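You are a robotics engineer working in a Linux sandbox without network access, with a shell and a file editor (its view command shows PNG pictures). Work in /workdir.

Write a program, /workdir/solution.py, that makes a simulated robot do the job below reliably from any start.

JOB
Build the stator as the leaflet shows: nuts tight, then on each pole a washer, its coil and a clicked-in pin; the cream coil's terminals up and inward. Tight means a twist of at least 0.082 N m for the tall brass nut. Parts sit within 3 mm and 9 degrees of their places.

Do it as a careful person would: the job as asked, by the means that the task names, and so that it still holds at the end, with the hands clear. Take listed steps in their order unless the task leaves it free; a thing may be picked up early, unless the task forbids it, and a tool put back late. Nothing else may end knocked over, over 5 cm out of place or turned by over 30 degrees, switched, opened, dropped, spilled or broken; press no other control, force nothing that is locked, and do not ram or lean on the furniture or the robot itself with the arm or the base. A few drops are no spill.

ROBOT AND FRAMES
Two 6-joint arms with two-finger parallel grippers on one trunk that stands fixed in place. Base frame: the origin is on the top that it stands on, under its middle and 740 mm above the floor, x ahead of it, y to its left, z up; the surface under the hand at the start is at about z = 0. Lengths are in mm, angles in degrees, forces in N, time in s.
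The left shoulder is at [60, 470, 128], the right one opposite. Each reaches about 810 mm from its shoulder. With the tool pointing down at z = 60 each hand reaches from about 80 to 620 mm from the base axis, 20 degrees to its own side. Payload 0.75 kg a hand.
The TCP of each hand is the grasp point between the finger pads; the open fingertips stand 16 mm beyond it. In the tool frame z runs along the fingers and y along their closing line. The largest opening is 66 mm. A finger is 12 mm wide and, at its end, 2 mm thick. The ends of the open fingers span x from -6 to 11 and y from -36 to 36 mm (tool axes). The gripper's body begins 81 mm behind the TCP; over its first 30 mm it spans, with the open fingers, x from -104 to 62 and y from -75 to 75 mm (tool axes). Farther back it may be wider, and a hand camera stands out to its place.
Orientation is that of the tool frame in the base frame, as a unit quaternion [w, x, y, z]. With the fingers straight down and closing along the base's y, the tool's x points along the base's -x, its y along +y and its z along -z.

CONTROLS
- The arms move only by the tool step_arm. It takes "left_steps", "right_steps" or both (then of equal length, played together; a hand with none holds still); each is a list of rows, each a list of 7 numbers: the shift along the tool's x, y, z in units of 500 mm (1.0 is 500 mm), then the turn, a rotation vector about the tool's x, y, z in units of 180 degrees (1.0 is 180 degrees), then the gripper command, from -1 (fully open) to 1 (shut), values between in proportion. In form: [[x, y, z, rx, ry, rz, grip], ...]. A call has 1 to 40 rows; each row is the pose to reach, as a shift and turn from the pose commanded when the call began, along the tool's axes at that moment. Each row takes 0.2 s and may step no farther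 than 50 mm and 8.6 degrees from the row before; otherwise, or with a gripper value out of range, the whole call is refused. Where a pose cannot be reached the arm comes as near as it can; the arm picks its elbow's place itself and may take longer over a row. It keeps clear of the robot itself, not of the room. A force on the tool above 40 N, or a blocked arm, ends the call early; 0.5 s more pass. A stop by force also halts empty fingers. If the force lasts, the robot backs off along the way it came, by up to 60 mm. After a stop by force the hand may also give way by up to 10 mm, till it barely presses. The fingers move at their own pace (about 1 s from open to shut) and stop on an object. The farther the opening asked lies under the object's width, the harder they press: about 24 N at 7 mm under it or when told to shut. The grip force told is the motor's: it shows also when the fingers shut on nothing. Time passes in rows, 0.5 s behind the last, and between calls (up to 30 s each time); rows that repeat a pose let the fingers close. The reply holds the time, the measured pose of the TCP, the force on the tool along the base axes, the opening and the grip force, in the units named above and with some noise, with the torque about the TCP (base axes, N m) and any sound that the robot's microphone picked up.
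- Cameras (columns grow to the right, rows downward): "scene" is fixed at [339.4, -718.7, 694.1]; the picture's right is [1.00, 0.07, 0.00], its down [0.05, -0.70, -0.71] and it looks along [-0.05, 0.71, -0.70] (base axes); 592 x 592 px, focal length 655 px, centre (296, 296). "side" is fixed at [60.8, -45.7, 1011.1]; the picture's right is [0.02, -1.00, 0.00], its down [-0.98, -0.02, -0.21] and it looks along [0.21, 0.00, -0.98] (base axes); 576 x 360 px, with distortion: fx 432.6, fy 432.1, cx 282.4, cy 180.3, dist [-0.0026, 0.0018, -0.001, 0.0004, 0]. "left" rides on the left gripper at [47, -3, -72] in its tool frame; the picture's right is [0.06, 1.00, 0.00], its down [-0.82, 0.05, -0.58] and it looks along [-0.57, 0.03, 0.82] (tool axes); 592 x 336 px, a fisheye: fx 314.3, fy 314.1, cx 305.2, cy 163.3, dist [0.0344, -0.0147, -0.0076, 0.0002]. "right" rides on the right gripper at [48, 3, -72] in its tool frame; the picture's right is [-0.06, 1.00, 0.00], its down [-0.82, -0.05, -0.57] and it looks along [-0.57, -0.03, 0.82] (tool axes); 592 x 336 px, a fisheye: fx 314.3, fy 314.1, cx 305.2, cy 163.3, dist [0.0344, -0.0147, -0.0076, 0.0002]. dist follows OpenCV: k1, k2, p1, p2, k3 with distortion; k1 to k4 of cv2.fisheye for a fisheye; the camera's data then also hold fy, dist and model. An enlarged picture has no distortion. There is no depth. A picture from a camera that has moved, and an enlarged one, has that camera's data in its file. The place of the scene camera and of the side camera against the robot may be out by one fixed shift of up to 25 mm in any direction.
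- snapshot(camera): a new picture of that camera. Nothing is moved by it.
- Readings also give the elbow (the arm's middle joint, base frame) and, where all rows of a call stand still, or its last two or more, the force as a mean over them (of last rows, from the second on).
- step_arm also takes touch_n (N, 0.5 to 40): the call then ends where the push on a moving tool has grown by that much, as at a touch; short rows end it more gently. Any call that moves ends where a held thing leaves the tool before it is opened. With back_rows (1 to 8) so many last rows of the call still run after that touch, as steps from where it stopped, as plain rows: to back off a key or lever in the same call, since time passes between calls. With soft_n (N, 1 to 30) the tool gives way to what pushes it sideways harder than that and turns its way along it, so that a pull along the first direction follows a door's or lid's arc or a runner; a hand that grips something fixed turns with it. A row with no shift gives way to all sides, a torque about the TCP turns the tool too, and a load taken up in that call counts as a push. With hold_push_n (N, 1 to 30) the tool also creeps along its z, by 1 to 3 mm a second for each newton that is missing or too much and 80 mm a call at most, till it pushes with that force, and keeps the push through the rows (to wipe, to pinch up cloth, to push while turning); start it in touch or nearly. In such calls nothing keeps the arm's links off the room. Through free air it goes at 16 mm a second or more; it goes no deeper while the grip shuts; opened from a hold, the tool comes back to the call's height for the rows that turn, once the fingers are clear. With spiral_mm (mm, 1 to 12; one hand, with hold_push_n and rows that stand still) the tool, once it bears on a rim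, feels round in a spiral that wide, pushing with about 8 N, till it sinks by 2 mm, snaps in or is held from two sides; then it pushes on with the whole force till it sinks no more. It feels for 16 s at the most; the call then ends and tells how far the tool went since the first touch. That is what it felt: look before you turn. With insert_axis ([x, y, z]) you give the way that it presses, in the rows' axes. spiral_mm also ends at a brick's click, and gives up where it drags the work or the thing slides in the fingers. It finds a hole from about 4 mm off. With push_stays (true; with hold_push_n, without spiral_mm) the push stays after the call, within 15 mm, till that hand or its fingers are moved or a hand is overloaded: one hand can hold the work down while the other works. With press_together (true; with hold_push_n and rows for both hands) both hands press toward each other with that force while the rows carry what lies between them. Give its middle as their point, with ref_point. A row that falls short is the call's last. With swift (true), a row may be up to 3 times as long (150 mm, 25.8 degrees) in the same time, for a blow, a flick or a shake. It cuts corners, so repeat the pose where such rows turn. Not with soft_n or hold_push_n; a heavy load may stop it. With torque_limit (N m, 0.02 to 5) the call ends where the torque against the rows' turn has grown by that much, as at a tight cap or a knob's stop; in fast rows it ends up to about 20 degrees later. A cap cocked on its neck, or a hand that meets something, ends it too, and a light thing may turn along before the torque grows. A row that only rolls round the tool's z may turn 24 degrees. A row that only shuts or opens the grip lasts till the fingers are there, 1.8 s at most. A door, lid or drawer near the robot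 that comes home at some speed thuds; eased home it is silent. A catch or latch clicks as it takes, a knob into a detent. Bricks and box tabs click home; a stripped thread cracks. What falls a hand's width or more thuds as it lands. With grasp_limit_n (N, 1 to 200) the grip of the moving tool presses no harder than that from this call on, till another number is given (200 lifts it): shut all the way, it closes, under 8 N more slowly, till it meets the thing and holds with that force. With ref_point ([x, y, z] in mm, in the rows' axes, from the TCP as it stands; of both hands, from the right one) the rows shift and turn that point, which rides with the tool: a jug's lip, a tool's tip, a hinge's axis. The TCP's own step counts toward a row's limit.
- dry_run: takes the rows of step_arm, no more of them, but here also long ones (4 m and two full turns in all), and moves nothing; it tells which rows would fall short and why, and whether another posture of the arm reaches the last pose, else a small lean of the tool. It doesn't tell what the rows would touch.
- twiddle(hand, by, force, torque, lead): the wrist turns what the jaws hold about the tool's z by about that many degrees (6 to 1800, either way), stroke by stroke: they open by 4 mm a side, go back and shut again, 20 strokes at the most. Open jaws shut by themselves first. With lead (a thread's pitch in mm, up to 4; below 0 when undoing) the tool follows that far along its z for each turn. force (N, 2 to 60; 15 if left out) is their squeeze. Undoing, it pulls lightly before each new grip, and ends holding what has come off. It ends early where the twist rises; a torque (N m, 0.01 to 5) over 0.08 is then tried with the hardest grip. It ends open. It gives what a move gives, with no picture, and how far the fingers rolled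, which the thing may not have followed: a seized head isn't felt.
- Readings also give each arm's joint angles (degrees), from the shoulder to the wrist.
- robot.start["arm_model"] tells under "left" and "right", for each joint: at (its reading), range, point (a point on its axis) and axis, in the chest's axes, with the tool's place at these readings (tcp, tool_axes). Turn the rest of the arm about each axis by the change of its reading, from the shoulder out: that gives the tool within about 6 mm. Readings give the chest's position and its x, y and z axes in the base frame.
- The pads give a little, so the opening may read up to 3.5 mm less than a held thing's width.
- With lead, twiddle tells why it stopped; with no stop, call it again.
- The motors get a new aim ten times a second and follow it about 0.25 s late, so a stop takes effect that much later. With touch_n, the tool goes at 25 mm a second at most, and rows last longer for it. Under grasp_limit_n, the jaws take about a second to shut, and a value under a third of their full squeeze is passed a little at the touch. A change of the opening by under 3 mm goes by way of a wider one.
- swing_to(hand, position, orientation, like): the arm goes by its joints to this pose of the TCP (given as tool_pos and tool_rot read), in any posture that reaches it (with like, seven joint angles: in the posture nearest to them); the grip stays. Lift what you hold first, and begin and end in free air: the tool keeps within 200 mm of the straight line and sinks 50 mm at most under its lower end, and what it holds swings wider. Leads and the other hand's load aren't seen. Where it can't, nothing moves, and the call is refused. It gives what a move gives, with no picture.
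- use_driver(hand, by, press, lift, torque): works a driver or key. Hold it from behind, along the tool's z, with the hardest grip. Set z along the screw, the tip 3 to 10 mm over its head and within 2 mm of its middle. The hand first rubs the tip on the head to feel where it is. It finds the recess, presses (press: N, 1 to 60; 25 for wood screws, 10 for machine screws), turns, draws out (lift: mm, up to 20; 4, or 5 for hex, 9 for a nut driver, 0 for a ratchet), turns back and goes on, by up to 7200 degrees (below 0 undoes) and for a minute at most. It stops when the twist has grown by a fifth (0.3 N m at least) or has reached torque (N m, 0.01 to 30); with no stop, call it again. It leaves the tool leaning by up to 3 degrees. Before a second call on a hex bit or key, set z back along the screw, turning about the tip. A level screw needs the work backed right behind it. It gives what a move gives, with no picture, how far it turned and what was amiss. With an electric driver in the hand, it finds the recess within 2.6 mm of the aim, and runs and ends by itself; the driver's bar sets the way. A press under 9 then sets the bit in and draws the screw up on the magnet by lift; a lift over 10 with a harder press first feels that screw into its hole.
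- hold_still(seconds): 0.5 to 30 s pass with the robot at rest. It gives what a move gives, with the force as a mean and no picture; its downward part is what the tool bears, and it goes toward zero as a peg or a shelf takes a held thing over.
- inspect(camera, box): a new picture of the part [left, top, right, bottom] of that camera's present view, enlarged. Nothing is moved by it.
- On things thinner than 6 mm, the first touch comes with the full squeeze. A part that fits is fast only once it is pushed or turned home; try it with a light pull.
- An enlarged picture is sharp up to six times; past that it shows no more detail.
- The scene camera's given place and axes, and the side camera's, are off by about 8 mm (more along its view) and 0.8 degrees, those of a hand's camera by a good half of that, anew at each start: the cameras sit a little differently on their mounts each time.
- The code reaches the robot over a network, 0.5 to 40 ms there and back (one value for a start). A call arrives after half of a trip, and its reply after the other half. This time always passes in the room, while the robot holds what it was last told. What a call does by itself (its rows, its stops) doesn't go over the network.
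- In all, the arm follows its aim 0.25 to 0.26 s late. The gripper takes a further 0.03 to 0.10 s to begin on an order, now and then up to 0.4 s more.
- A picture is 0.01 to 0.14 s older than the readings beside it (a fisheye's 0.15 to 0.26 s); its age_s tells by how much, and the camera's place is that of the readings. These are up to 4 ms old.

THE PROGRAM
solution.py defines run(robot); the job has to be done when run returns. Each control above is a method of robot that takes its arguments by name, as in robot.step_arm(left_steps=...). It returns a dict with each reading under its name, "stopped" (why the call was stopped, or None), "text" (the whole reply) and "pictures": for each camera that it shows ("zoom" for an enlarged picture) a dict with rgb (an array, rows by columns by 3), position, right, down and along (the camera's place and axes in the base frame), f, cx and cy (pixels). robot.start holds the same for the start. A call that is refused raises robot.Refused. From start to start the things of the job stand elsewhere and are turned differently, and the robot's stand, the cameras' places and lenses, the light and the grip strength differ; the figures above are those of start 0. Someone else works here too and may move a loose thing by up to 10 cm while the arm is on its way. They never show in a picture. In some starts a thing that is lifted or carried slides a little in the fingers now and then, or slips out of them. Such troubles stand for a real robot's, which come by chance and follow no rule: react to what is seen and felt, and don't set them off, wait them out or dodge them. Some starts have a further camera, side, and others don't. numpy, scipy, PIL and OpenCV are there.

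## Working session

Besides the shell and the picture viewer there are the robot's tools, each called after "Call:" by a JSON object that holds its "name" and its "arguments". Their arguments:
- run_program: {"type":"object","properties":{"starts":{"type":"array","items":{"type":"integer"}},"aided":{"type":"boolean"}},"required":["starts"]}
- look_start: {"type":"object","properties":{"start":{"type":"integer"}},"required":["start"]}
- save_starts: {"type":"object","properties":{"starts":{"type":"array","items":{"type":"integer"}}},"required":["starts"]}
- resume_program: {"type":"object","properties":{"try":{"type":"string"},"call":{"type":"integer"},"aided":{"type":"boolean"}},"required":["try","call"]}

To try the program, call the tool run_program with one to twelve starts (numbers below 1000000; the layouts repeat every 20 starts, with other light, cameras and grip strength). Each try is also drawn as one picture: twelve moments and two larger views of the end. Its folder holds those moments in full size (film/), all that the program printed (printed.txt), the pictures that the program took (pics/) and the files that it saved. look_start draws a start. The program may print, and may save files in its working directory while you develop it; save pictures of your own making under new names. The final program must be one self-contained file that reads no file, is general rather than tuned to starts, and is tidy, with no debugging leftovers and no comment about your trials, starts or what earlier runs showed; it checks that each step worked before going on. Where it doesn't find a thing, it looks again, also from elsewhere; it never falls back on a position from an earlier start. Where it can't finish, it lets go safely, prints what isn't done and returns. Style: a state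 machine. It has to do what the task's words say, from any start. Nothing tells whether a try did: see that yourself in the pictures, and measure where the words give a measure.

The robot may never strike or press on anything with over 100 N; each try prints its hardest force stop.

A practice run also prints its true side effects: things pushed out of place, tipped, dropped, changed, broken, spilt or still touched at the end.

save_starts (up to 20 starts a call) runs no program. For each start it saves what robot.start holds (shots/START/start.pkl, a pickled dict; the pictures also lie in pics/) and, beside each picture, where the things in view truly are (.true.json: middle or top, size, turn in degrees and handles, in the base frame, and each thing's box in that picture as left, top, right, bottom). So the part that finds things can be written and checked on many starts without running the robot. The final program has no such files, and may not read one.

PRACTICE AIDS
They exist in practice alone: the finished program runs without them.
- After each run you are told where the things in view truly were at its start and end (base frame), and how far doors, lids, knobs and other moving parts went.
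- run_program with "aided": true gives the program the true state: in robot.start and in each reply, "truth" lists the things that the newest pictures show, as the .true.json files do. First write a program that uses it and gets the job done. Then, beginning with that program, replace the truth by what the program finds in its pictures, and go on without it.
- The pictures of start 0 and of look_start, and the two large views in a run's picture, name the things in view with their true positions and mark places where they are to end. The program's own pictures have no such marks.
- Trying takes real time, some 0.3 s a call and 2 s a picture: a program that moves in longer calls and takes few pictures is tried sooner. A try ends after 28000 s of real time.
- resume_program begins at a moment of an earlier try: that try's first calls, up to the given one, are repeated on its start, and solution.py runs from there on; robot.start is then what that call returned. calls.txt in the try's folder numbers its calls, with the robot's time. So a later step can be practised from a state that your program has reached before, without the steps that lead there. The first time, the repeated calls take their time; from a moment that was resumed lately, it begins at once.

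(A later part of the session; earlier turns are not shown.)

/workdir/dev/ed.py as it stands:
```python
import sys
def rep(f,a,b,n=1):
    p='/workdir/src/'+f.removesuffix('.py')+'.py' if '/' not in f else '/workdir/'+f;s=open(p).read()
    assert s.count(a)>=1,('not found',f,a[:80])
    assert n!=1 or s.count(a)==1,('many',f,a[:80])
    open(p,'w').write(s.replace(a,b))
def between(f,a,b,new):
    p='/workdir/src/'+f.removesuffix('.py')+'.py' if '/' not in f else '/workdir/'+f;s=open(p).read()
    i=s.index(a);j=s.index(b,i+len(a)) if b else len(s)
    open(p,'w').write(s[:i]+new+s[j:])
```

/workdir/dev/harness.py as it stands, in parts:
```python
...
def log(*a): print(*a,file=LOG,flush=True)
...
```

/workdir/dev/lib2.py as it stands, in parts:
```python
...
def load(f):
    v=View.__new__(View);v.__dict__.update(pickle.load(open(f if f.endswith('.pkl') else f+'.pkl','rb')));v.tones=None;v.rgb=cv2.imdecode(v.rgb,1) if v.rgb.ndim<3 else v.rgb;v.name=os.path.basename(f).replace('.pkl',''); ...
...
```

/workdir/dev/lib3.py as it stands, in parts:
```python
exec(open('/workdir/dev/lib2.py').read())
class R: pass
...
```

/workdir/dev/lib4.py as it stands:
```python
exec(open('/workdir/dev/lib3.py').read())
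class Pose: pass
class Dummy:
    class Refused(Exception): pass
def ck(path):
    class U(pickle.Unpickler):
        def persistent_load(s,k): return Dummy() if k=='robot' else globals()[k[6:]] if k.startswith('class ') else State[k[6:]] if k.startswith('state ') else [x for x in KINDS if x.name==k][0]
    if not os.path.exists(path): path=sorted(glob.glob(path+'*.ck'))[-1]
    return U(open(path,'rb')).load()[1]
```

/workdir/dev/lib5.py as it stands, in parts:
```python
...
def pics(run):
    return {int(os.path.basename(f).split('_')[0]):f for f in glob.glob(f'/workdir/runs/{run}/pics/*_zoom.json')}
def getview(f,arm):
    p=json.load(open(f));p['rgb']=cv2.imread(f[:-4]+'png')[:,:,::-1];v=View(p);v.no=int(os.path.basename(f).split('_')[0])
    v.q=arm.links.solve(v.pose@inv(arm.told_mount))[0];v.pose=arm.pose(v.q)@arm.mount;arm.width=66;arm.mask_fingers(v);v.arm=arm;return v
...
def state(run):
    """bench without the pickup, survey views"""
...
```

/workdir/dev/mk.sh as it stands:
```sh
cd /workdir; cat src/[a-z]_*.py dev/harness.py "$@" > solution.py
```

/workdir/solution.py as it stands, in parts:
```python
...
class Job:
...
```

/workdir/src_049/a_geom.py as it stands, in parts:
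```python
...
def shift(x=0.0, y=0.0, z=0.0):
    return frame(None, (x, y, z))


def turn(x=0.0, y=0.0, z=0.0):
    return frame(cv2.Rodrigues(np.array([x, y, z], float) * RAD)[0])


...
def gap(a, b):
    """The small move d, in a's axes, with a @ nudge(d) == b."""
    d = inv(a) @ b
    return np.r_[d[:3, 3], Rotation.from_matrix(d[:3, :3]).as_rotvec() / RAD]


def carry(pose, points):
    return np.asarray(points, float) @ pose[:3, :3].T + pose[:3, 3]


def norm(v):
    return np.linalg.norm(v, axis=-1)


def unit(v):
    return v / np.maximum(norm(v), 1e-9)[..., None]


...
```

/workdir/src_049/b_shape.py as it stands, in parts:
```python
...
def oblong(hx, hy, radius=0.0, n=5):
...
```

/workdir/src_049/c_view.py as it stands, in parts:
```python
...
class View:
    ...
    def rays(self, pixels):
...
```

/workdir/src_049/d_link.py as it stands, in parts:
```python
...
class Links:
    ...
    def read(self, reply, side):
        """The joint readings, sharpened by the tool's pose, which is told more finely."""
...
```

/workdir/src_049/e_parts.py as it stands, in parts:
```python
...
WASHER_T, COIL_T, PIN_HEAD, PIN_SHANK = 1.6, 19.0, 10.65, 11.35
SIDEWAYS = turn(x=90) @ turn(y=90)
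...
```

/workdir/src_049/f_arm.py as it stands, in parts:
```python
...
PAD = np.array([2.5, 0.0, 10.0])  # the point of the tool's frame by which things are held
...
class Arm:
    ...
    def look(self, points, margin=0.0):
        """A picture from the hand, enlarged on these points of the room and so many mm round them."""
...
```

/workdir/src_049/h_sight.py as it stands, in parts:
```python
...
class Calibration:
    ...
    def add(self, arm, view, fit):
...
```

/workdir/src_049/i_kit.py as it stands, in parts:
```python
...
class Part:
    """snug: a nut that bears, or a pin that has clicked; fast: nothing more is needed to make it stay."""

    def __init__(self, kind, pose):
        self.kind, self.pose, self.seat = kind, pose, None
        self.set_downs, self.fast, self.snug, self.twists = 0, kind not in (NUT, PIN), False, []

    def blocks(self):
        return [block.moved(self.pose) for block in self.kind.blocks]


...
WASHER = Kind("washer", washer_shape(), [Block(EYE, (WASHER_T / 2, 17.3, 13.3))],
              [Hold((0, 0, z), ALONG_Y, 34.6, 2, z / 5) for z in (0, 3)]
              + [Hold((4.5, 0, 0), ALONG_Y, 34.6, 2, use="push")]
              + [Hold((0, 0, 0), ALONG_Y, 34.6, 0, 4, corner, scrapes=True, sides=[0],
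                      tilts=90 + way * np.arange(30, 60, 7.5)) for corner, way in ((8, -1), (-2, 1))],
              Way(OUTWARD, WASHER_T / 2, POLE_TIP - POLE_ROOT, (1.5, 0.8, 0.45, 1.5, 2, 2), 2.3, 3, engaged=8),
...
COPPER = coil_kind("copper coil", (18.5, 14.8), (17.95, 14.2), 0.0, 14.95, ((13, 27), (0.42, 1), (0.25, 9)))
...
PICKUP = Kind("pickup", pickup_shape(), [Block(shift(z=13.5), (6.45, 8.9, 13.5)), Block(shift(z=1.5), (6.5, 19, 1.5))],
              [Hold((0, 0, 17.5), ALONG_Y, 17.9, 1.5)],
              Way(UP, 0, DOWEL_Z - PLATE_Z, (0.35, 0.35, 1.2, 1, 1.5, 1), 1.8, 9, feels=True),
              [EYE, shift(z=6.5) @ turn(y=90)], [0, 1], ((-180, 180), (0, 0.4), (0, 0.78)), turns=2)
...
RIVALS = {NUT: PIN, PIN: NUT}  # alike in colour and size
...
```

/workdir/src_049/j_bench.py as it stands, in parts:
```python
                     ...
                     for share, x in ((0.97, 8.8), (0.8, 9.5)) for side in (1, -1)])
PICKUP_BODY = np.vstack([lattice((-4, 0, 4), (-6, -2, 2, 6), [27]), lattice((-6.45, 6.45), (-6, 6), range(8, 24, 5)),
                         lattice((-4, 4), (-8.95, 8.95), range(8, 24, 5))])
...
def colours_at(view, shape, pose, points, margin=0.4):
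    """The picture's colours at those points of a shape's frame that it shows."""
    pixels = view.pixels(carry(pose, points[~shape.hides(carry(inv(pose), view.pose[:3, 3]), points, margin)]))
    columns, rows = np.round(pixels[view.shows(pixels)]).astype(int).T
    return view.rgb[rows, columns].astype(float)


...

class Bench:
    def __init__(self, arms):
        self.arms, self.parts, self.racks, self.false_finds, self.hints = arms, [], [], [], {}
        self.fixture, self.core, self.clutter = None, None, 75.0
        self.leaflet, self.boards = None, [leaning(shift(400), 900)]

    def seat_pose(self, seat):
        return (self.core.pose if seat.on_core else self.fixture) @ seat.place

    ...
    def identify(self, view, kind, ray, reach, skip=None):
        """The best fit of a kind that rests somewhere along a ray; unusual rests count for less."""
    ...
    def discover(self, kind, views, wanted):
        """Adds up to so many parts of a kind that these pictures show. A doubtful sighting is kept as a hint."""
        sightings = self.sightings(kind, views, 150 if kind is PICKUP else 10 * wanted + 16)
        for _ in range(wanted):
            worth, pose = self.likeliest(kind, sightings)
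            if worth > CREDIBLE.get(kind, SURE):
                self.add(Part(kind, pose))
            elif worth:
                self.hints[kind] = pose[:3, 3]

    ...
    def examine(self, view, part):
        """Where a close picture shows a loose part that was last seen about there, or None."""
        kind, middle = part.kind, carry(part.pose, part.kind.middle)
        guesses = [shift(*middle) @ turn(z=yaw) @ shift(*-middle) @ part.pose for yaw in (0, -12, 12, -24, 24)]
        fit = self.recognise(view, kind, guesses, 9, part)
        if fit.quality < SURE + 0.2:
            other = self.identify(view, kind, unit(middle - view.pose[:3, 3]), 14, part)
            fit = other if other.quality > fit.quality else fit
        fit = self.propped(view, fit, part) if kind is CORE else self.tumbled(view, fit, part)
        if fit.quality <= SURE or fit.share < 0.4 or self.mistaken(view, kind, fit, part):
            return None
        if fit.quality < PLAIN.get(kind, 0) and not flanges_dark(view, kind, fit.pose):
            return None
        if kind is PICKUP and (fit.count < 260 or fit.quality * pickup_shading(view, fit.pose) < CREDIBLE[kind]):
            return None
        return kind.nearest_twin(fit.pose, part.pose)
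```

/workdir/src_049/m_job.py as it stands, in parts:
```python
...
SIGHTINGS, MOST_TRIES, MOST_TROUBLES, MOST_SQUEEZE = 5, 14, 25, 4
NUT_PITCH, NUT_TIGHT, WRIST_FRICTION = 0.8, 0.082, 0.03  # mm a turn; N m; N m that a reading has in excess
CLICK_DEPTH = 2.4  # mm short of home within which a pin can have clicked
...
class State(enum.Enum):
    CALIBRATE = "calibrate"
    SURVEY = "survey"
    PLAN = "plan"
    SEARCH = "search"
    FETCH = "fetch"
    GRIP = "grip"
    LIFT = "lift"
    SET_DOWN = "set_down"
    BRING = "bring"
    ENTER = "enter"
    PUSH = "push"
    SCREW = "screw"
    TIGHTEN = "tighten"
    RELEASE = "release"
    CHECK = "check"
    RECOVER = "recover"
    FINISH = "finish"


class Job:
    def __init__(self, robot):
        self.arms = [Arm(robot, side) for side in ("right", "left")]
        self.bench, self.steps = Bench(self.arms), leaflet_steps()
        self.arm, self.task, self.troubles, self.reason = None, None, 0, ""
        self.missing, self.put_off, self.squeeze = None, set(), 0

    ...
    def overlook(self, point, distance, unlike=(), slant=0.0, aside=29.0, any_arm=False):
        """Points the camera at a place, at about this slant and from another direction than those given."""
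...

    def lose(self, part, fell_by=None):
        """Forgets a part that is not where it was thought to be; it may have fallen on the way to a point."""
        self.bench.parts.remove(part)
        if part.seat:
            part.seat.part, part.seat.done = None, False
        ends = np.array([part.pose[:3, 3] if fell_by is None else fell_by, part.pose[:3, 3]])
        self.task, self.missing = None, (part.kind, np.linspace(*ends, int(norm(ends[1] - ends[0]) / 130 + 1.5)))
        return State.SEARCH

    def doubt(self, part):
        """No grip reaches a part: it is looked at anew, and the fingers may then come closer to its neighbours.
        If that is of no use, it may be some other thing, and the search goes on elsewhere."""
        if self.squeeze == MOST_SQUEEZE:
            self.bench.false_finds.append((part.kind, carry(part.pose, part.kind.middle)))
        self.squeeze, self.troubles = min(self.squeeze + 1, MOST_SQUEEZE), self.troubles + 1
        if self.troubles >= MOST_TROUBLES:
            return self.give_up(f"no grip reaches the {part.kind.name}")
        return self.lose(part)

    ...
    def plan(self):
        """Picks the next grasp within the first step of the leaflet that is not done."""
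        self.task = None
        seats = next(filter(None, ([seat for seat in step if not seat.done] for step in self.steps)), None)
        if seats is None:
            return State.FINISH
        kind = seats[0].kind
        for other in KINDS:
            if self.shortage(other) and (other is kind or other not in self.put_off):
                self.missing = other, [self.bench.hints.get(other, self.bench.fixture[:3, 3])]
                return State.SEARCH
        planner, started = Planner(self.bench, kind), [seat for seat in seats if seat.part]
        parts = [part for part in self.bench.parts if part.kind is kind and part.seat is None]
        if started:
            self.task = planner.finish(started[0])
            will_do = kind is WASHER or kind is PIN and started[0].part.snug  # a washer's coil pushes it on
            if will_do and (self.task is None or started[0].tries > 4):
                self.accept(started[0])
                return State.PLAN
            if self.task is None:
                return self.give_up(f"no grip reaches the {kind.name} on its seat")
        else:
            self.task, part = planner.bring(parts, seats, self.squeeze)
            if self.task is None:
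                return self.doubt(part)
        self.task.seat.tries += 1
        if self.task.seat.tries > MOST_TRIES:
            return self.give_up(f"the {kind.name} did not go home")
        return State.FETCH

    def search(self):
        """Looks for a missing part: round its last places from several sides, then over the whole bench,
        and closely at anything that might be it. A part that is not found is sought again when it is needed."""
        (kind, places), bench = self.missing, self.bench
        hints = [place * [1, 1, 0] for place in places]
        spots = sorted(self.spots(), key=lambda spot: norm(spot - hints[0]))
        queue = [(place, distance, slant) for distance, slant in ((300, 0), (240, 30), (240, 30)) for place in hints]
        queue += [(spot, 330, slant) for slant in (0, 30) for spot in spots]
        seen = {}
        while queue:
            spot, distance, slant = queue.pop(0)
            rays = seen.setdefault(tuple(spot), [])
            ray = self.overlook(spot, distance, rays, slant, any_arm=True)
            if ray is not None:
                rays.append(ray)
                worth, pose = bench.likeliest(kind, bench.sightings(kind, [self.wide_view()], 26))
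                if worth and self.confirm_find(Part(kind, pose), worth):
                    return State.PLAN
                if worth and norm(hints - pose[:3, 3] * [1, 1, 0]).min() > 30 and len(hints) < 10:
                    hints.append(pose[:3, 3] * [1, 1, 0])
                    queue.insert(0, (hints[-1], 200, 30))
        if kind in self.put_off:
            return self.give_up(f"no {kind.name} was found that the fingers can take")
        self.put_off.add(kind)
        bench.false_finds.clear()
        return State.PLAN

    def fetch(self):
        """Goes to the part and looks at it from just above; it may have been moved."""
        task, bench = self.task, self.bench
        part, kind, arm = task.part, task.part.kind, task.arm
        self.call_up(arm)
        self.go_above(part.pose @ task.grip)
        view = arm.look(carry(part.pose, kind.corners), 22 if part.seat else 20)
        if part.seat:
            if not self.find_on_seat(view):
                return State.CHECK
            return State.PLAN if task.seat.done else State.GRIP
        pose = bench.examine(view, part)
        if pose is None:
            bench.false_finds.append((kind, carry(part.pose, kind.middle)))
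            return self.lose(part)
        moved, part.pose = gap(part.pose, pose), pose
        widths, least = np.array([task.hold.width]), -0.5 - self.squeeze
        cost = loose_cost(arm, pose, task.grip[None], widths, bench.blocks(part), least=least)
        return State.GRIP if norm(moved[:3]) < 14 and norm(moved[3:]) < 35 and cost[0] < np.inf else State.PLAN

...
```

```bash
cd /workdir && cat > dev/e9.py <<'E'
import sys;sys.path.insert(0,'/workdir/dev')
from ed import *
rep('i_kit','''    """snug: a nut that bears, or a pin that has clicked; fast: nothing more is needed to make it stay."""

    def __init__(self, kind, pose):
        self.kind, self.pose, self.seat = kind, pose, None
''','''    """worth: how sure its sighting was, and 1 once it has been seen from close by;
    snug: a nut that bears, or a pin that has clicked; fast: nothing more is needed to make it stay."""

    def __init__(self, kind, pose, worth=1.0):
        self.kind, self.pose, self.worth, self.seat = kind, pose, worth, None
''')
rep('j_bench','self.add(Part(kind, pose))','self.add(Part(kind, pose, worth))')
rep('j_bench','''class Bench:''','''def red_share(view, pose):
    """How much of a washer at this pose is red in the picture; copper and wood are more yellow than that."""
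    red, green, blue = colours_at(view, WASHER.shape, pose, WASHER_FACES).T
    return np.sum((red > 1.2 * green) & (green - blue < 0.4 * (red - green))) / max(len(red), 1)


class Bench:''')
rep('j_bench','''PICKUP_BODY = ''','''WASHER_FACES = np.vstack([carry(SIDEWAYS @ shift(z=side * x), np.pad(share * oblong(17.3, 18.5, 5), ((0, 0), (0, 1))))
                          for share, x in ((1, WASHER_T / 8), (0.85, WASHER_T / 2)) for side in (1, -1)])
PICKUP_BODY = ''')
rep('j_bench','''        if kind is PICKUP and (fit.count < 260''','''        if kind is WASHER and red_share(view, fit.pose) < 0.25:
            return None
        if kind is PICKUP and (fit.count < 260''')
rep('m_job','''    SEARCH = "search"
''','''    VERIFY = "verify"
    SEARCH = "search"
''')
rep('m_job','''NUT_PITCH, NUT_TIGHT''','''TRUSTING, WARY = 0.62, 0.88  # the worth under which a sighting gets a close look: at first, and after a setback
NUT_PITCH, NUT_TIGHT''')
rep('m_job','''self.missing, self.put_off, self.squeeze = None, set(), 0''','''self.missing, self.put_off, self.squeeze, self.scrutiny = None, set(), 0, TRUSTING''')
rep('m_job','''    def lose(self, part, fell_by=None):''','''    def suspects(self):
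        """Loose parts that are known only by a weak sighting."""
        return [part for part in self.bench.parts if part.seat is None and part.worth < self.scrutiny]

    def lose(self, part, fell_by=None):''')
rep('m_job','''        If that is of no use, it may be some other thing, and the search goes on elsewhere."""
''','''        If that is of no use, they or it may be other things than they seem, and the search goes on elsewhere."""
        self.scrutiny = WARY if self.squeeze else self.scrutiny
''')
rep('m_job','''        kind = seats[0].kind
        for other''','''        if self.suspects():
            return State.VERIFY
        kind = seats[0].kind
        for other''')
rep('m_job','''    def search(self):''','''    def verify(self):
        """Looks closely at a suspect part, from a second side if need be. A false one is forgotten,
        since it hides what truly lies there and bars the fingers' way."""
        bench, hand = self.bench, carry(self.arm.pose(), PAD)
        part = min(self.suspects(), key=lambda part: norm(part.pose[:3, 3] - hand))
        middle, part.worth, rays = carry(part.pose, part.kind.middle), 1.0, []
        for _ in range(2):
            rays.append(self.overlook(middle, 130 + 2 * part.kind.size, rays, 28, 22, any_arm=True))
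            if rays[-1] is None:
                return State.PLAN
            pose = bench.examine(self.arm.look(carry(part.pose, part.kind.corners), 20), part)
            if pose is not None:
                part.pose = pose
                return State.PLAN
        bench.parts.remove(part)
        bench.hints.update(dict.fromkeys((part.kind, RIVALS.get(part.kind, part.kind)), middle))
        self.put_off.clear()
        return State.PLAN

    def search(self):''')
rep('m_job','''        self.put_off.add(kind)
''','''        self.put_off.add(kind)
        self.scrutiny = WARY
''')
rep('m_job','''        moved, part.pose = gap(part.pose, pose), pose
''','''        moved, part.pose, part.worth = gap(part.pose, pose), pose, 1.0
''')
E
python dev/e9.py; grep -n "def washer_shape" -A12 src/e_parts.py; grep -n "WASHER_T\b.*=" src/e_parts.py; grep -n "def viewpoints" -A25 src/g_room.py src/h_sight.py src/f_arm.py | cut -c1-170; cat dev/lib3.py | head -30; cat dev/harness.py | head -70; awk 'length>120' src/*.py
```

```text
65:def washer_shape():
66-    """Its opening looks along x, as a coil's does."""
67-    shape = Shape(0.8)
68-    outline, bore, half = oblong(17.55, 13.45, 4.24, 6), oblong(10.54, 6.9), WASHER_T / 2
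69-    shape.loft(outline, [(-half, 0.5), (-0.3, 0), (0.3, 0), (half, 0.5)], SIDEWAYS, creases=[0] * 4, sides=False)
70-    shape.loft(bore, [(-half, 0), (half, 0)], SIDEWAYS, creases=[0, 0], hole=True, sides=False)
71-    shape.solid(outline, -half, half, SIDEWAYS, [bore])
72-    return shape
73-
74-
75-def coil_shape(flange, winding, bulge, terminals):
76-    """Terminals sit on a tab that stands up from the flange at -x."""
77-    shape = Shape(0.8)
9:WASHER_T, COIL_T, PIN_HEAD, PIN_SHANK = 1.6, 19.0, 10.65, 11.35
src/g_room.py:158:def viewpoints(arm, target, distance, blocks, aside):
src/g_room.py-159-    """Joint readings from which the hand camera sees a point, so many degrees aside from the tool's z;
src/g_room.py-160-    and for each the direction from the point to the camera."""
src/g_room.py-161-    sight = np.array([-np.sin(aside * RAD), 0, np.cos(aside * RAD)])
src/g_room.py-162-    leans = [EYE] + [turn(z=way) @ turn(y=tilt) @ turn(z=-way) for tilt in (15, 30, 40) for way in range(0, 360, 45)]
src/g_room.py-163-    poses = np.array([shift(*target) @ lean @ turn(z=yaw) @ turn(y=180) @ shift(*-(arm.mount[:3, 3] + distance * sight))
src/g_room.py-164-                      for lean in leans for yaw in range(0, 360, 30)])
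src/g_room.py-165-    q, ok = reachable(arm, poses, 4)
src/g_room.py-166-    q = q[ok]
src/g_room.py-167-    q = q[free_room(arm, q, blocks) > 25] if len(q) else q
src/g_room.py-168-    return q, unit((arm.pose(q) @ arm.mount)[:, :3, 3] - target)
src/g_room.py-169-
src/g_room.py-170-
src/g_room.py-171-def effort(arm, q):
src/g_room.py-172-    """About how many seconds a move to these readings takes."""
src/g_room.py-173-    return np.abs((q - arm.q) / [22, 22, 25, 38, 38, 38]).max(-1)
src/g_room.py-174-
src/g_room.py-175-
exec(open('/workdir/dev/lib2.py').read())
class R: pass
def arms_of(s):
    r=R();r.start=pickle.load(open(f'shots/{s%20}/start.pkl','rb'));return [Arm(r,x) for x in ('right','left')]
import json
def things(s):
    P=[]
    for f in glob.glob(f'shots/{s%20}/pics/*.true.json'):
        for t in json.load(open(f))['things']:
            if not any(p['name']==t['name'] and norm(np.subtract(p['centre'],t['centre']))<5 for p in P):P.append(t)
    return P
def hsv(v):
    im=cv2.GaussianBlur(v.rgb,(0,0),1).astype(np.float32);g=np.median(im[v.free],0)
    return cv2.cvtColor(im/g,cv2.COLOR_RGB2HSV)
def ortho(V,z=0,res=1.0):
    xs=np.arange(720,-40,-res);ys=np.arange(560,-600,-res);P=np.stack(np.broadcast_arrays(xs[:,None],ys[None],z),-1).astype(float)
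    best=np.zeros(P.shape[:2]);im=np.zeros(P.shape,np.uint8)
    for v in V:
        c=carry(inv(v.pose),P);px=v.project(c);sc=v.shows(px)*unit(v.pose[:3,3]-P)[...,2];m=sc>best;best[m]=sc[m]
        im[m]=cv2.remap(v.rgb,px.astype(np.float32),None,cv2.INTER_LINEAR)[m]
    return im[:,:,::-1].copy()
COUNT={k:sum(len(st) for st in leaflet_steps() if st[0].kind is k) for k in KINDS}
def survey(s,run='023',verbose=True):
    V=[load(f) for f in sorted(glob.glob(f'runs/{run}_start{s}/s??.pkl'))]
    B=Bench(arms_of(s));B.fixture=V[0].F;t0=time.time();B.find_leaflet(V);B.find_racks(V)
    o=[]
    for k in KINDS:
        f=B.discover(k,V,COUNT[k])
        o.append('%s %s'%(k.name[:3],','.join('%.0f%s'%(100*p.q,'*'*int(abs(p.pose[2,2])<.9 or k is PIN and p.pose[2,2]<0)) for p in f))+('' if len(f)==COUNT[k] else ' MISSING'))
    print(s,'%.0fs'%(time.time()-t0),' '.join(o),flush=True)


# ======================= development harness (not part of the final program) =======================
import pickle,time,os,glob,traceback,json
np.set_printoptions(precision=2, suppress=True, linewidth=250)
LOG=open('log.txt','a')
def log(*a): print(*a,file=LOG,flush=True)
class Spy:
    def __init__(s,robot,n=0): s.r=robot;s.start=robot.start;s.Refused=robot.Refused;s.n=n;s.last=robot.start;s.t=robot.start['time'];s.tr=open('trace.txt','a')
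    def __getattr__(s,name):
        if name.startswith('__'): raise AttributeError(name)
        f=getattr(s.r,name)
        def g(**k):
            s.n+=1
            r=f(**k)
            if 'time' in r: s.last=r;s.t=r['time']
            side=k.get('hand') or k.get('camera') or ('left' if 'left_steps' in k else 'right' if 'right_steps' in k else JOB[0].arm.side)
            ex=[l for l in r['text'].split('\n') if l and not l.startswith(('left_','right_','chest','time','stops so far','truth','right joints','left joints'))]
            if side+'_tool_pos' in r: print(s.n,'%.1f'%s.t,name,side[0],len(k.get(side+'_steps',())),np.array(r[side+'_tool_pos']),'F',np.array(r[side+'_force']),'M',r[side+'_moment'][2],'w',r[side+'_grip_width'],'g',r[side+'_grasp_force'],'J6',r[side+'_joint angles'][6],{a:b for a,b in k.items() if a in('torque_limit','spiral_mm')} or '',ex or '',file=s.tr,flush=True)
            if name not in('inspect','snapshot') and (ex or r.get('stopped')) and 'torque_limit' not in k: log('     #%d'%s.n,r.get('stopped') or '',[e[:200] for e in ex])
            return r
        return g
JOB=[None];SPY=[None]
def keep(view,name): pickle.dump(dict(view.__dict__,slopes={},maps={},tones=None,rgb=cv2.imencode('.png',view.rgb)[1]),open(name+'.pkl','wb'))
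def draw(view,shape,pose,blockers):
    if not hasattr(view,'no'): return
    back=inv(view.pose);o=Outline(view,shape,back@pose,[(a,back@b) for a,b in blockers],most=260)
    im=IM.setdefault(view.no,view.rgb[:,:,::-1].copy())
    if len(o.rows):
        m,c=o.nearest_edges(2)
        for p,ok in zip(o.pixels,(np.abs(m)<1.2)&(c>0.2)): cv2.circle(im,tuple((p*8).astype(int)),8,(0,255,0) if ok else (0,0,255),-1,cv2.LINE_AA,3)
    cv2.imwrite('v%04d.jpg'%view.no,im)
    for k in list(IM):
        if k!=view.no: del IM[k]
IM={};FITS=[]
_look=Arm.look
def look(self,*a):
    v=_look(self,*a);v.no=SPY[0].n;keep(v,'v%04d'%v.no);cv2.imwrite('v%04d.jpg'%v.no,v.rgb[:,:,::-1]);return v
Arm.look=look
_locate=locate
def locate(view,shape,guesses,cov,reach=0.0,blockers=(),tries=3,boldness=1.0):
    f=_locate(view,shape,guesses,cov,reach,blockers,tries,boldness);FITS.append((f,shape,blockers,f.quality));return f
def traced(cls,name,after):
    f=getattr(cls,name)
    def g(self,*a,**k):
        del FITS[:];pre=copy.copy(JOB[0].task);pp=pre and pre.part.pose;r=f(self,*a,**k);after(self,r,pre,pp,*a);return r
    setattr(cls,name,g)
def best(view,shape):
    L=[x for x in FITS if x[1] is shape]
    if not L: return 'none'
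    f,_,bl,q=max(L,key=lambda x:x[0].quality);draw(view,shape,f.pose,bl);return 'v%d q%.2f n%d/%d'%(view.no,f.quality,f.count,len(L))
traced(Bench,'examine',lambda s,r,pre,pp,view,part:log('   examine',best(view,part.kind.shape),None if r is None else gap(part.pose,r),None if r is None else '(%.0f,%.0f,%.1f) up %.2f %.2f %.2f'%(*r[:3,3],*r[2,:3])))
traced(Job,'find_load',lambda s,r,pre,pp,view:log('   load',best(view,s.task.part.kind.shape),gap(inv(pre.held),inv(s.task.held)),'w',s.arm.width))
_seat_in=Job.seat_in
def seat_in(s,view,seat,others=()):
    n=len(FITS);r=_seat_in(s,view,seat,others);L=FITS[n:];f=L[-1];del FITS[n:];draw(view,f[1],f[0].pose,f[2]);log('   base q%.2f n%d/%d'%(f[0].quality,f[0].count,len(L)),*['(%.2f/%d)'%(x[0].quality,x[0].count) for x in L[:-1]],gap(s.bench.seat_pose(seat),r));return r
Job.seat_in=seat_in
traced(Job,'find_on_seat',lambda s,r,pre,pp,view:log('   onseat',best(view,s.task.part.kind.shape),r,r and gap(s.task.target,s.task.part.pose),'done' if s.task.seat.done else ''))
_disc=Bench.discover
def discover(s,kind,views,wanted):
    n=len(s.parts);_disc(s,kind,views,wanted);r=s.parts[n:];log('   discover',kind.name,[v.no for v in views][-1:],' '.join('(%.0f,%.0f,%.0f|%.1f)'%(*p.pose[:3,3],p.pose[2,2]) for p in r),'' if len(r)==wanted else 'MISSING');return r
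Bench.discover=discover
_lik=Bench.likeliest
def likeliest(s,kind,sightings):
    r=_lik(s,kind,sightings)
    if JOB[0].missing: log('   likeliest',kind.name,SPY[0].n,'%.2f'%r[0],r[0] and r[1][:3,3])
    return r
Bench.likeliest=likeliest
_sight=Calibration.sight
def sight(s,arm,view):
```

```bash
cd /workdir && python - <<'E'
import sys;sys.path.insert(0,'/workdir/dev')
from ed import *
between('j_bench','WASHER_FACES =','PICKUP_BODY =','''WASHER_FACES = np.vstack([carry(SIDEWAYS @ shift(z=x), np.pad(share * oblong(17.55, 13.45, 4.24), ((0, 0), (0, 1))))
                          for share, x in ((1, 0), (0.8, WASHER_T / 2), (0.8, -WASHER_T / 2))])
''')
E
cat > dev/t21.py <<'E'
exec(open('/workdir/dev/lib5.py').read())
import re
if sys.argv[1]=='0':
  out=[]
  for d in sorted(glob.glob('runs/04[0-36]_start*')+glob.glob('runs/03[6-9]_start*')):
    if not os.path.exists(d+'/log.txt'): continue
    L=open(d+'/log.txt').read()
    for m in re.finditer(r'#(\d+) t\d+ cpu\d+ FETCH washer.*\n   examine v(\d+) q[\d.]+ n\S+ \[',L):
        try:
            j=ck(d+'/c%04d_grip.ck'%int(m[2]));v=load(d+'/v%04d'%int(m[2]))
        except Exception as e: continue
        p=j.task.part.pose;out.append((round(float(red_share(v,p)),2),d[5:8]+d[14:],int(m[2]),round(float(p[2,2]),1)))
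  print(len(out),sorted(out)[:15],np.percentile([o[0] for o in out],[5,25,50]))
else:
  B,V=state('049_start91');P=pics('049_start91');B.parts=[p for p in B.parts if p.kind is not COPPER]
  for n,at in((865,(294,124)),(868,(294,124)),(872,(294,124)),(875,(294,124)),(626,(175,-221)),(836,(175,-221)),(841,(175,-221))):
    v=getview(P[n],B.arms[int(n>864)]);ray=unit(np.r_[at,17]-v.pose[:3,3])
    w=[p for p in B.parts if p.kind is WASHER and norm(p.pose[:2,3]-at)<10];B.parts=[p for p in B.parts if p.kind is not WASHER]
    f=B.identify(v,WASHER,ray,16);print(n,'q%.2f red%.2f'%(f.quality,red_share(v,f.pose)),f.pose[:3,3].round(),B.examine(v,Part(WASHER,f.pose)) is not None,end='; ')
    if n in(626,836,841): print('falsecopper',[B.examine(v,Part(COPPER,shift(194,-222,28)@turn(z=y))) is not None for y in (16,106)],end='')
    print(flush=True)
E
(timeout 150 python dev/t21.py 0 > dev/o1.txt 2>&1 &) ; timeout 150 python dev/t21.py 1; cat dev/o1.txt; sed -n 70,140p dev/harness.py
```

```text
865 q0.00 red0.00 [0. 0. 0.] False; 
868 q0.72 red0.00 [293. 136.  20.] False; 
872 q0.66 red0.00 [293. 133.  19.] False; 
875 q0.63 red0.03 [293. 136.  20.] False; 
626 q0.92 red0.71 [ 175. -220.   19.] True; falsecopper [False, False]
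836 q0.94 red0.53 [ 175. -221.   19.] True; falsecopper [False, False]
841 q0.50 red0.62 [ 171. -221.   19.] False; falsecopper [False, False]
113 [(0.54, '04234', 401, 1.0), (0.56, '04141', 648, 1.0), (0.56, '04143', 473, 1.0), (0.56, '04146', 432, 1.0), (0.56, '04153', 586, 1.0), (0.56, '04153', 633, 1.0), (0.56, '04226', 433, 1.0), (0.56, '04234', 480, 1.0), (0.56, '04235', 415, 1.0), (0.56, '04235', 580, 1.0), (0.58, '04141', 594, 1.0), (0.58, '04147', 453, 1.0), (0.58, '04159', 624, 1.0), (0.59, '04141', 517, 1.0), (0.59, '04141', 556, 1.0)] [0.56 0.59 0.62]
def sight(s,arm,view):
    del FITS[:];r=_sight(s,arm,view);log('   sight',arm.side,r,best(view,FIXTURE),s.values[24:]);return r
Calibration.sight=sight
_settle=Arm.settle
def settle(s,goal,point=PAD,slack=(0.6,0.6,0.6,1,1,1),axes=np.eye(3),rounds=12):
    n=SPY[0].n;r=_settle(s,goal,point,slack,axes,rounds);log('   settle',r,SPY[0].n-n,s.miss(goal,point,np.ones(6),axes)[0]);return r
Arm.settle=settle
def depthlog(name,cls):
    f=getattr(cls,name)
    def g(s,*a,**k):
        j=JOB[0];d=j.depth();r=f(s,*a,**k);log('   %s %.1f -> %.1f'%(name,d,j.depth()),gap(j.task.target,j.arm.pose()@j.task.held),'F',j.arm.force);return r
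    setattr(cls,name,g)
depthlog('slide_on',Job);depthlog('feel',Arm)
_tighten=Job.tighten
def tighten(s):
    del TW[:];r=_tighten(s);log('   tighten',' '.join(TW),np.array(s.task.part.twists),s.task.part.fast);return r
Job.tighten=tighten
_twist=Arm.twist;TW=[]
def twist(s,*a): r=_twist(s,*a);TW.append('%.3f/%.1f'%(r,s.width));return r
Arm.twist=twist
class Pick(pickle.Pickler):
    def persistent_id(s,o):
        if isinstance(o,Spy): return 'robot'
        if isinstance(o,Kind): return o.name
        if isinstance(o,State): return 'state '+o.name
        if isinstance(o,type) and globals().get(o.__name__) is o and o.__module__==Spy.__module__: return 'class '+o.__name__
def restore(robot,path):
    class U(pickle.Unpickler):
        def persistent_load(s,k): return robot if k=='robot' else globals()[k[6:]] if k.startswith('class ') else State[k[6:]] if k.startswith('state ') else [x for x in KINDS if x.name==k][0]
    return U(open(path,'rb')).load()
def describe(job):
    t=job.task
    if not t: return ''
    lean=np.arccos(np.clip(-((t.part.pose@t.grip)[2,2]),-1,1))/RAD
    return '%s %s (%.0f,%.0f) seat%.0f lean%.0f try%d miss%d%s'%(t.part.kind.name,t.arm.side,*t.part.pose[:2,3],heading(t.seat.place[:,3]),lean,t.seat.tries,t.misses,'' if t.spot is None else ' stage(%.0f,%.0f)'%tuple(t.spot[:2,3]))
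RESUME=None;UNTIL=lambda job,state:False
def run(robot):
    robot=SPY[0]=Spy(robot);notes=[]
    if RESUME: robot.n,job,state=restore(robot,RESUME)
    else: job,state=Job(robot),State.CALIBRATE
    JOB[0]=job
    for a in job.arms: a.lens.rgb=a.lens.rgb[:1,:1]
    try:
        while state is not State.FINISH and not UNTIL(job,state):
            log('#%d t%.0f cpu%.0f %s'%(robot.n,robot.t,time.process_time(),state.name),describe(job) if state in(State.FETCH,State.RECOVER,State.BRING) else '')
            with open('c%04d_%s.ck'%(robot.n,state.value),'wb') as f: Pick(f).dump((robot.n,job,state))
            if state is State.SEARCH: notes.append('search %s'%job.missing[0].name.split()[0])
            try:
                state=getattr(job,state.value)()
            except (Stuck,robot.Refused) as trouble:
                log('   TROUBLE',repr(trouble)[:300]);notes.append('#%d %s'%(robot.n,str(trouble)[:70]))
                state=job.note_trouble(trouble)
        if state is State.FINISH: job.finish()
    except Exception:
        log(traceback.format_exc());print(traceback.format_exc()[-200:])
    log('END #%d t%.0f rss%d'%(robot.n,robot.t,__import__('resource').getrusage(0).ru_maxrss//1024),job.reason);print('; '.join(notes)[-60:]);job.report()
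```

```bash
cd /workdir && cat > dev/ver.py <<'E'


TRUSTING=WARY
_verify=Job.verify
def verify(s):
    before={id(p):(p.kind.name,p.pose[:3,3].round(),p.worth) for p in s.bench.parts};keepers=list(s.bench.parts);r=_verify(s);now={id(p):p for p in s.bench.parts}
    for k,(n,at,w) in before.items():
        if k not in now: log('   REMOVED',n,at,'%.2f'%w)
        elif now[k].worth!=w: log('   KEPT',n,at,'%.2f'%w,now[k].pose[:3,3].round())
    return r
Job.verify=verify
def UNTIL(job,state):
    return state is State.FETCH or SPY[0].n>190
E
sh dev/mk.sh dev/ver.py; python -m py_compile solution.py
```

```text
(no output)
```

Call:
{"name": "run_program", "arguments": {"starts": [83,91,110], "aided": true}}

```text
start 83: the program ran to its end; ended at 265 s after 120 calls; force stops 0; side effects: none; picture: runs/050_start83/film.png
truly, at the start (base frame, mm): five-pole core middle [289.0, 210.0, 6.0], turned -125.0 degrees; red pole washer middle [289.0, -191.0, 19.0], turned -98.0 degrees; cream source coil middle [218.0, -13.0, 18.0], turned -4.0 degrees; red pole washer middle [285.0, -222.0, 19.0], turned -98.0 degrees; copper lighting coil middle [242.0, 68.0, 15.0], turned 43.0 degrees; red pole washer middle [281.0, -254.0, 19.0], turned -98.0 degrees; green charging coil middle [164.0, -168.0, 15.0], turned -85.0 degrees; red pole washer middle [276.0, -286.0, 19.0], turned -98.0 degrees; green charging coil middle [340.0, 87.0, 15.0], turned -70.0 degrees; red pole washer middle [272.0, -318.0, 19.0], turned -98.0 degrees; copper lighting coil middle [81.0, 47.0, 15.0], turned -154.0 degrees; black pickup middle [594.0, -317.0, 14.0], turned -54.0 degrees; tall brass nut middle [258.0, -143.0, 6.0], turned 80.0 degrees; tall brass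 nut middle [403.0, 60.0, 6.0], turned -35.0 degrees; yellow locking pin middle [554.0, -217.0, 11.0], turned 79.0 degrees; yellow locking pin middle [470.0, -383.0, 11.0], turned -21.0 degrees
truly, at the end (base frame, mm): five-pole core middle [289.0, 210.0, 6.0], turned -125.0 degrees; red pole washer middle [289.0, -191.0, 19.0], turned -98.0 degrees; cream source coil middle [218.0, -13.0, 18.0], turned -4.0 degrees; red pole washer middle [285.0, -222.0, 19.0], turned -98.0 degrees; copper lighting coil middle [242.0, 68.0, 15.0], turned 43.0 degrees; red pole washer middle [281.0, -254.0, 19.0], turned -98.0 degrees; green charging coil middle [164.0, -168.0, 15.0], turned -85.0 degrees; red pole washer middle [276.0, -286.0, 19.0], turned -98.0 degrees; green charging coil middle [340.0, 87.0, 15.0], turned -70.0 degrees; red pole washer middle [272.0, -318.0, 19.0], turned -98.0 degrees; copper lighting coil middle [81.0, 47.0, 15.0], turned -154.0 degrees; black pickup middle [594.0, -317.0, 14.0], turned -54.0 degrees; tall brass nut middle [258.0, -143.0, 6.0], turned 80.0 degrees; tall brass nut middle [403.0, 60.0, 6.0], turned -35.0 degrees; yellow locking pin middle [554.0, -217.0, 11.0], turned 79.0 degrees; yellow locking pin middle [470.0, -383.0, 11.0], turned -21.0 degrees
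search nut; search pin
Not done: core, nut, nut, washer, washer, washer, washer, washer, cream coil, copper coil, copper coil, green coil, green coil, pin, pin, pin, pin, pin, pickup ().

start 91: the program ran to its end; ended at 270 s after 125 calls; force stops 0; side effects: none; picture: runs/050_start91/film.png
truly, at the start (base frame, mm): five-pole core middle [292.0, 253.0, 6.0], turned -67.0 degrees; red pole washer middle [175.0, -220.0, 19.0], turned -74.0 degrees; cream source coil middle [202.0, -77.0, 18.0], turned 53.0 degrees; red pole washer middle [184.0, -251.0, 19.0], turned -74.0 degrees; copper lighting coil middle [294.0, 124.0, 15.0], turned 91.0 degrees; red pole washer middle [193.0, -282.0, 19.0], turned -74.0 degrees; green charging coil middle [168.0, -146.0, 15.0], turned -97.0 degrees; red pole washer middle [201.0, -312.0, 19.0], turned -74.0 degrees; green charging coil middle [146.0, 0.0, 15.0], turned -39.0 degrees; red pole washer middle [210.0, -343.0, 19.0], turned -74.0 degrees; copper lighting coil middle [221.0, 96.0, 15.0], turned 4.0 degrees; black pickup middle [407.0, -51.0, 14.0], turned -18.0 degrees; tall brass nut middle [93.0, -63.0, 6.0], turned -50.0 degrees; tall brass nut middle [101.0, -276.0, 6.0], turned 38.0 degrees; yellow locking pin middle [541.0, -371.0, 11.0], turned -96.0 degrees; yellow locking pin middle [401.0, -356.0, 11.0], turned -67.0 degrees
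truly, at the end (base frame, mm): five-pole core middle [292.0, 253.0, 6.0], turned -67.0 degrees; red pole washer middle [175.0, -220.0, 19.0], turned -74.0 degrees; cream source coil middle [202.0, -77.0, 18.0], turned 53.0 degrees; red pole washer middle [184.0, -251.0, 19.0], turned -74.0 degrees; copper lighting coil middle [294.0, 124.0, 15.0], turned 91.0 degrees; red pole washer middle [193.0, -282.0, 19.0], turned -74.0 degrees; green charging coil middle [168.0, -146.0, 15.0], turned -97.0 degrees; red pole washer middle [201.0, -312.0, 19.0], turned -74.0 degrees; green charging coil middle [146.0, 0.0, 15.0], turned -39.0 degrees; red pole washer middle [210.0, -343.0, 19.0], turned -74.0 degrees; copper lighting coil middle [221.0, 96.0, 15.0], turned 4.0 degrees; black pickup middle [407.0, -51.0, 14.0], turned -18.0 degrees; tall brass nut middle [93.0, -63.0, 6.0], turned -50.0 degrees; tall brass nut middle [101.0, -276.0, 6.0], turned 38.0 degrees; yellow locking pin middle [541.0, -371.0, 11.0], turned -96.0 degrees; yellow locking pin middle [401.0, -356.0, 11.0], turned -67.0 degrees
search copper; search pin
Not done: core, nut, nut, washer, washer, washer, washer, washer, cream coil, copper coil, copper coil, green coil, green coil, pin, pin, pin, pin, pin, pickup ().

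start 110: the program ran to its end; ended at 383 s after 163 calls; force stops 0; side effects: none; picture: runs/050_start110/film.png
truly, at the start (base frame, mm): five-pole core middle [58.0, 148.0, 6.0], turned 26.0 degrees; red pole washer middle [196.0, -156.0, 19.0], turned -113.0 degrees; cream source coil middle [396.0, 1.0, 18.0], turned 139.0 degrees; red pole washer middle [183.0, -186.0, 19.0], turned -113.0 degrees; copper lighting coil middle [128.0, -34.0, 15.0], turned 79.0 degrees; red pole washer middle [171.0, -215.0, 19.0], turned -113.0 degrees; green charging coil middle [216.0, 0.0, 15.0], turned -10.0 degrees; red pole washer middle [158.0, -245.0, 19.0], turned -113.0 degrees; green charging coil middle [386.0, 212.0, 15.0], turned -22.0 degrees; red pole washer middle [146.0, -274.0, 19.0], turned -113.0 degrees; copper lighting coil middle [181.0, -91.0, 15.0], turned -60.0 degrees; black pickup middle [55.0, -231.0, 14.0], turned 170.0 degrees; tall brass nut middle [193.0, -47.0, 6.0], turned -70.0 degrees; tall brass nut middle [431.0, -173.0, 6.0], turned 2.0 degrees; yellow locking pin middle [400.0, 76.0, 6.0], turned 125.0 degrees; yellow locking pin middle [425.0, 93.0, 11.0], turned -32.0 degrees
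truly, at the end (base frame, mm): five-pole core middle [58.0, 148.0, 6.0], turned 26.0 degrees; red pole washer middle [196.0, -156.0, 19.0], turned -113.0 degrees; cream source coil middle [396.0, 1.0, 18.0], turned 139.0 degrees; red pole washer middle [183.0, -186.0, 19.0], turned -113.0 degrees; copper lighting coil middle [128.0, -34.0, 15.0], turned 79.0 degrees; red pole washer middle [171.0, -215.0, 19.0], turned -113.0 degrees; green charging coil middle [216.0, 0.0, 15.0], turned -10.0 degrees; red pole washer middle [158.0, -245.0, 19.0], turned -113.0 degrees; green charging coil middle [386.0, 212.0, 15.0], turned -22.0 degrees; red pole washer middle [146.0, -274.0, 19.0], turned -113.0 degrees; copper lighting coil middle [181.0, -91.0, 15.0], turned -60.0 degrees; black pickup middle [55.0, -231.0, 14.0], turned 170.0 degrees; tall brass nut middle [193.0, -47.0, 6.0], turned -70.0 degrees; tall brass nut middle [431.0, -173.0, 6.0], turned 2.0 degrees; yellow locking pin middle [400.0, 76.0, 6.0], turned 125.0 degrees; yellow locking pin middle [425.0, 93.0, 11.0], turned -32.0 degrees
search pickup
Not done: core, nut, nut, washer, washer, washer, washer, washer, cream coil, copper coil, copper coil, green coil, green coil, pin, pin, pin, pin, pin, pickup ().
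```

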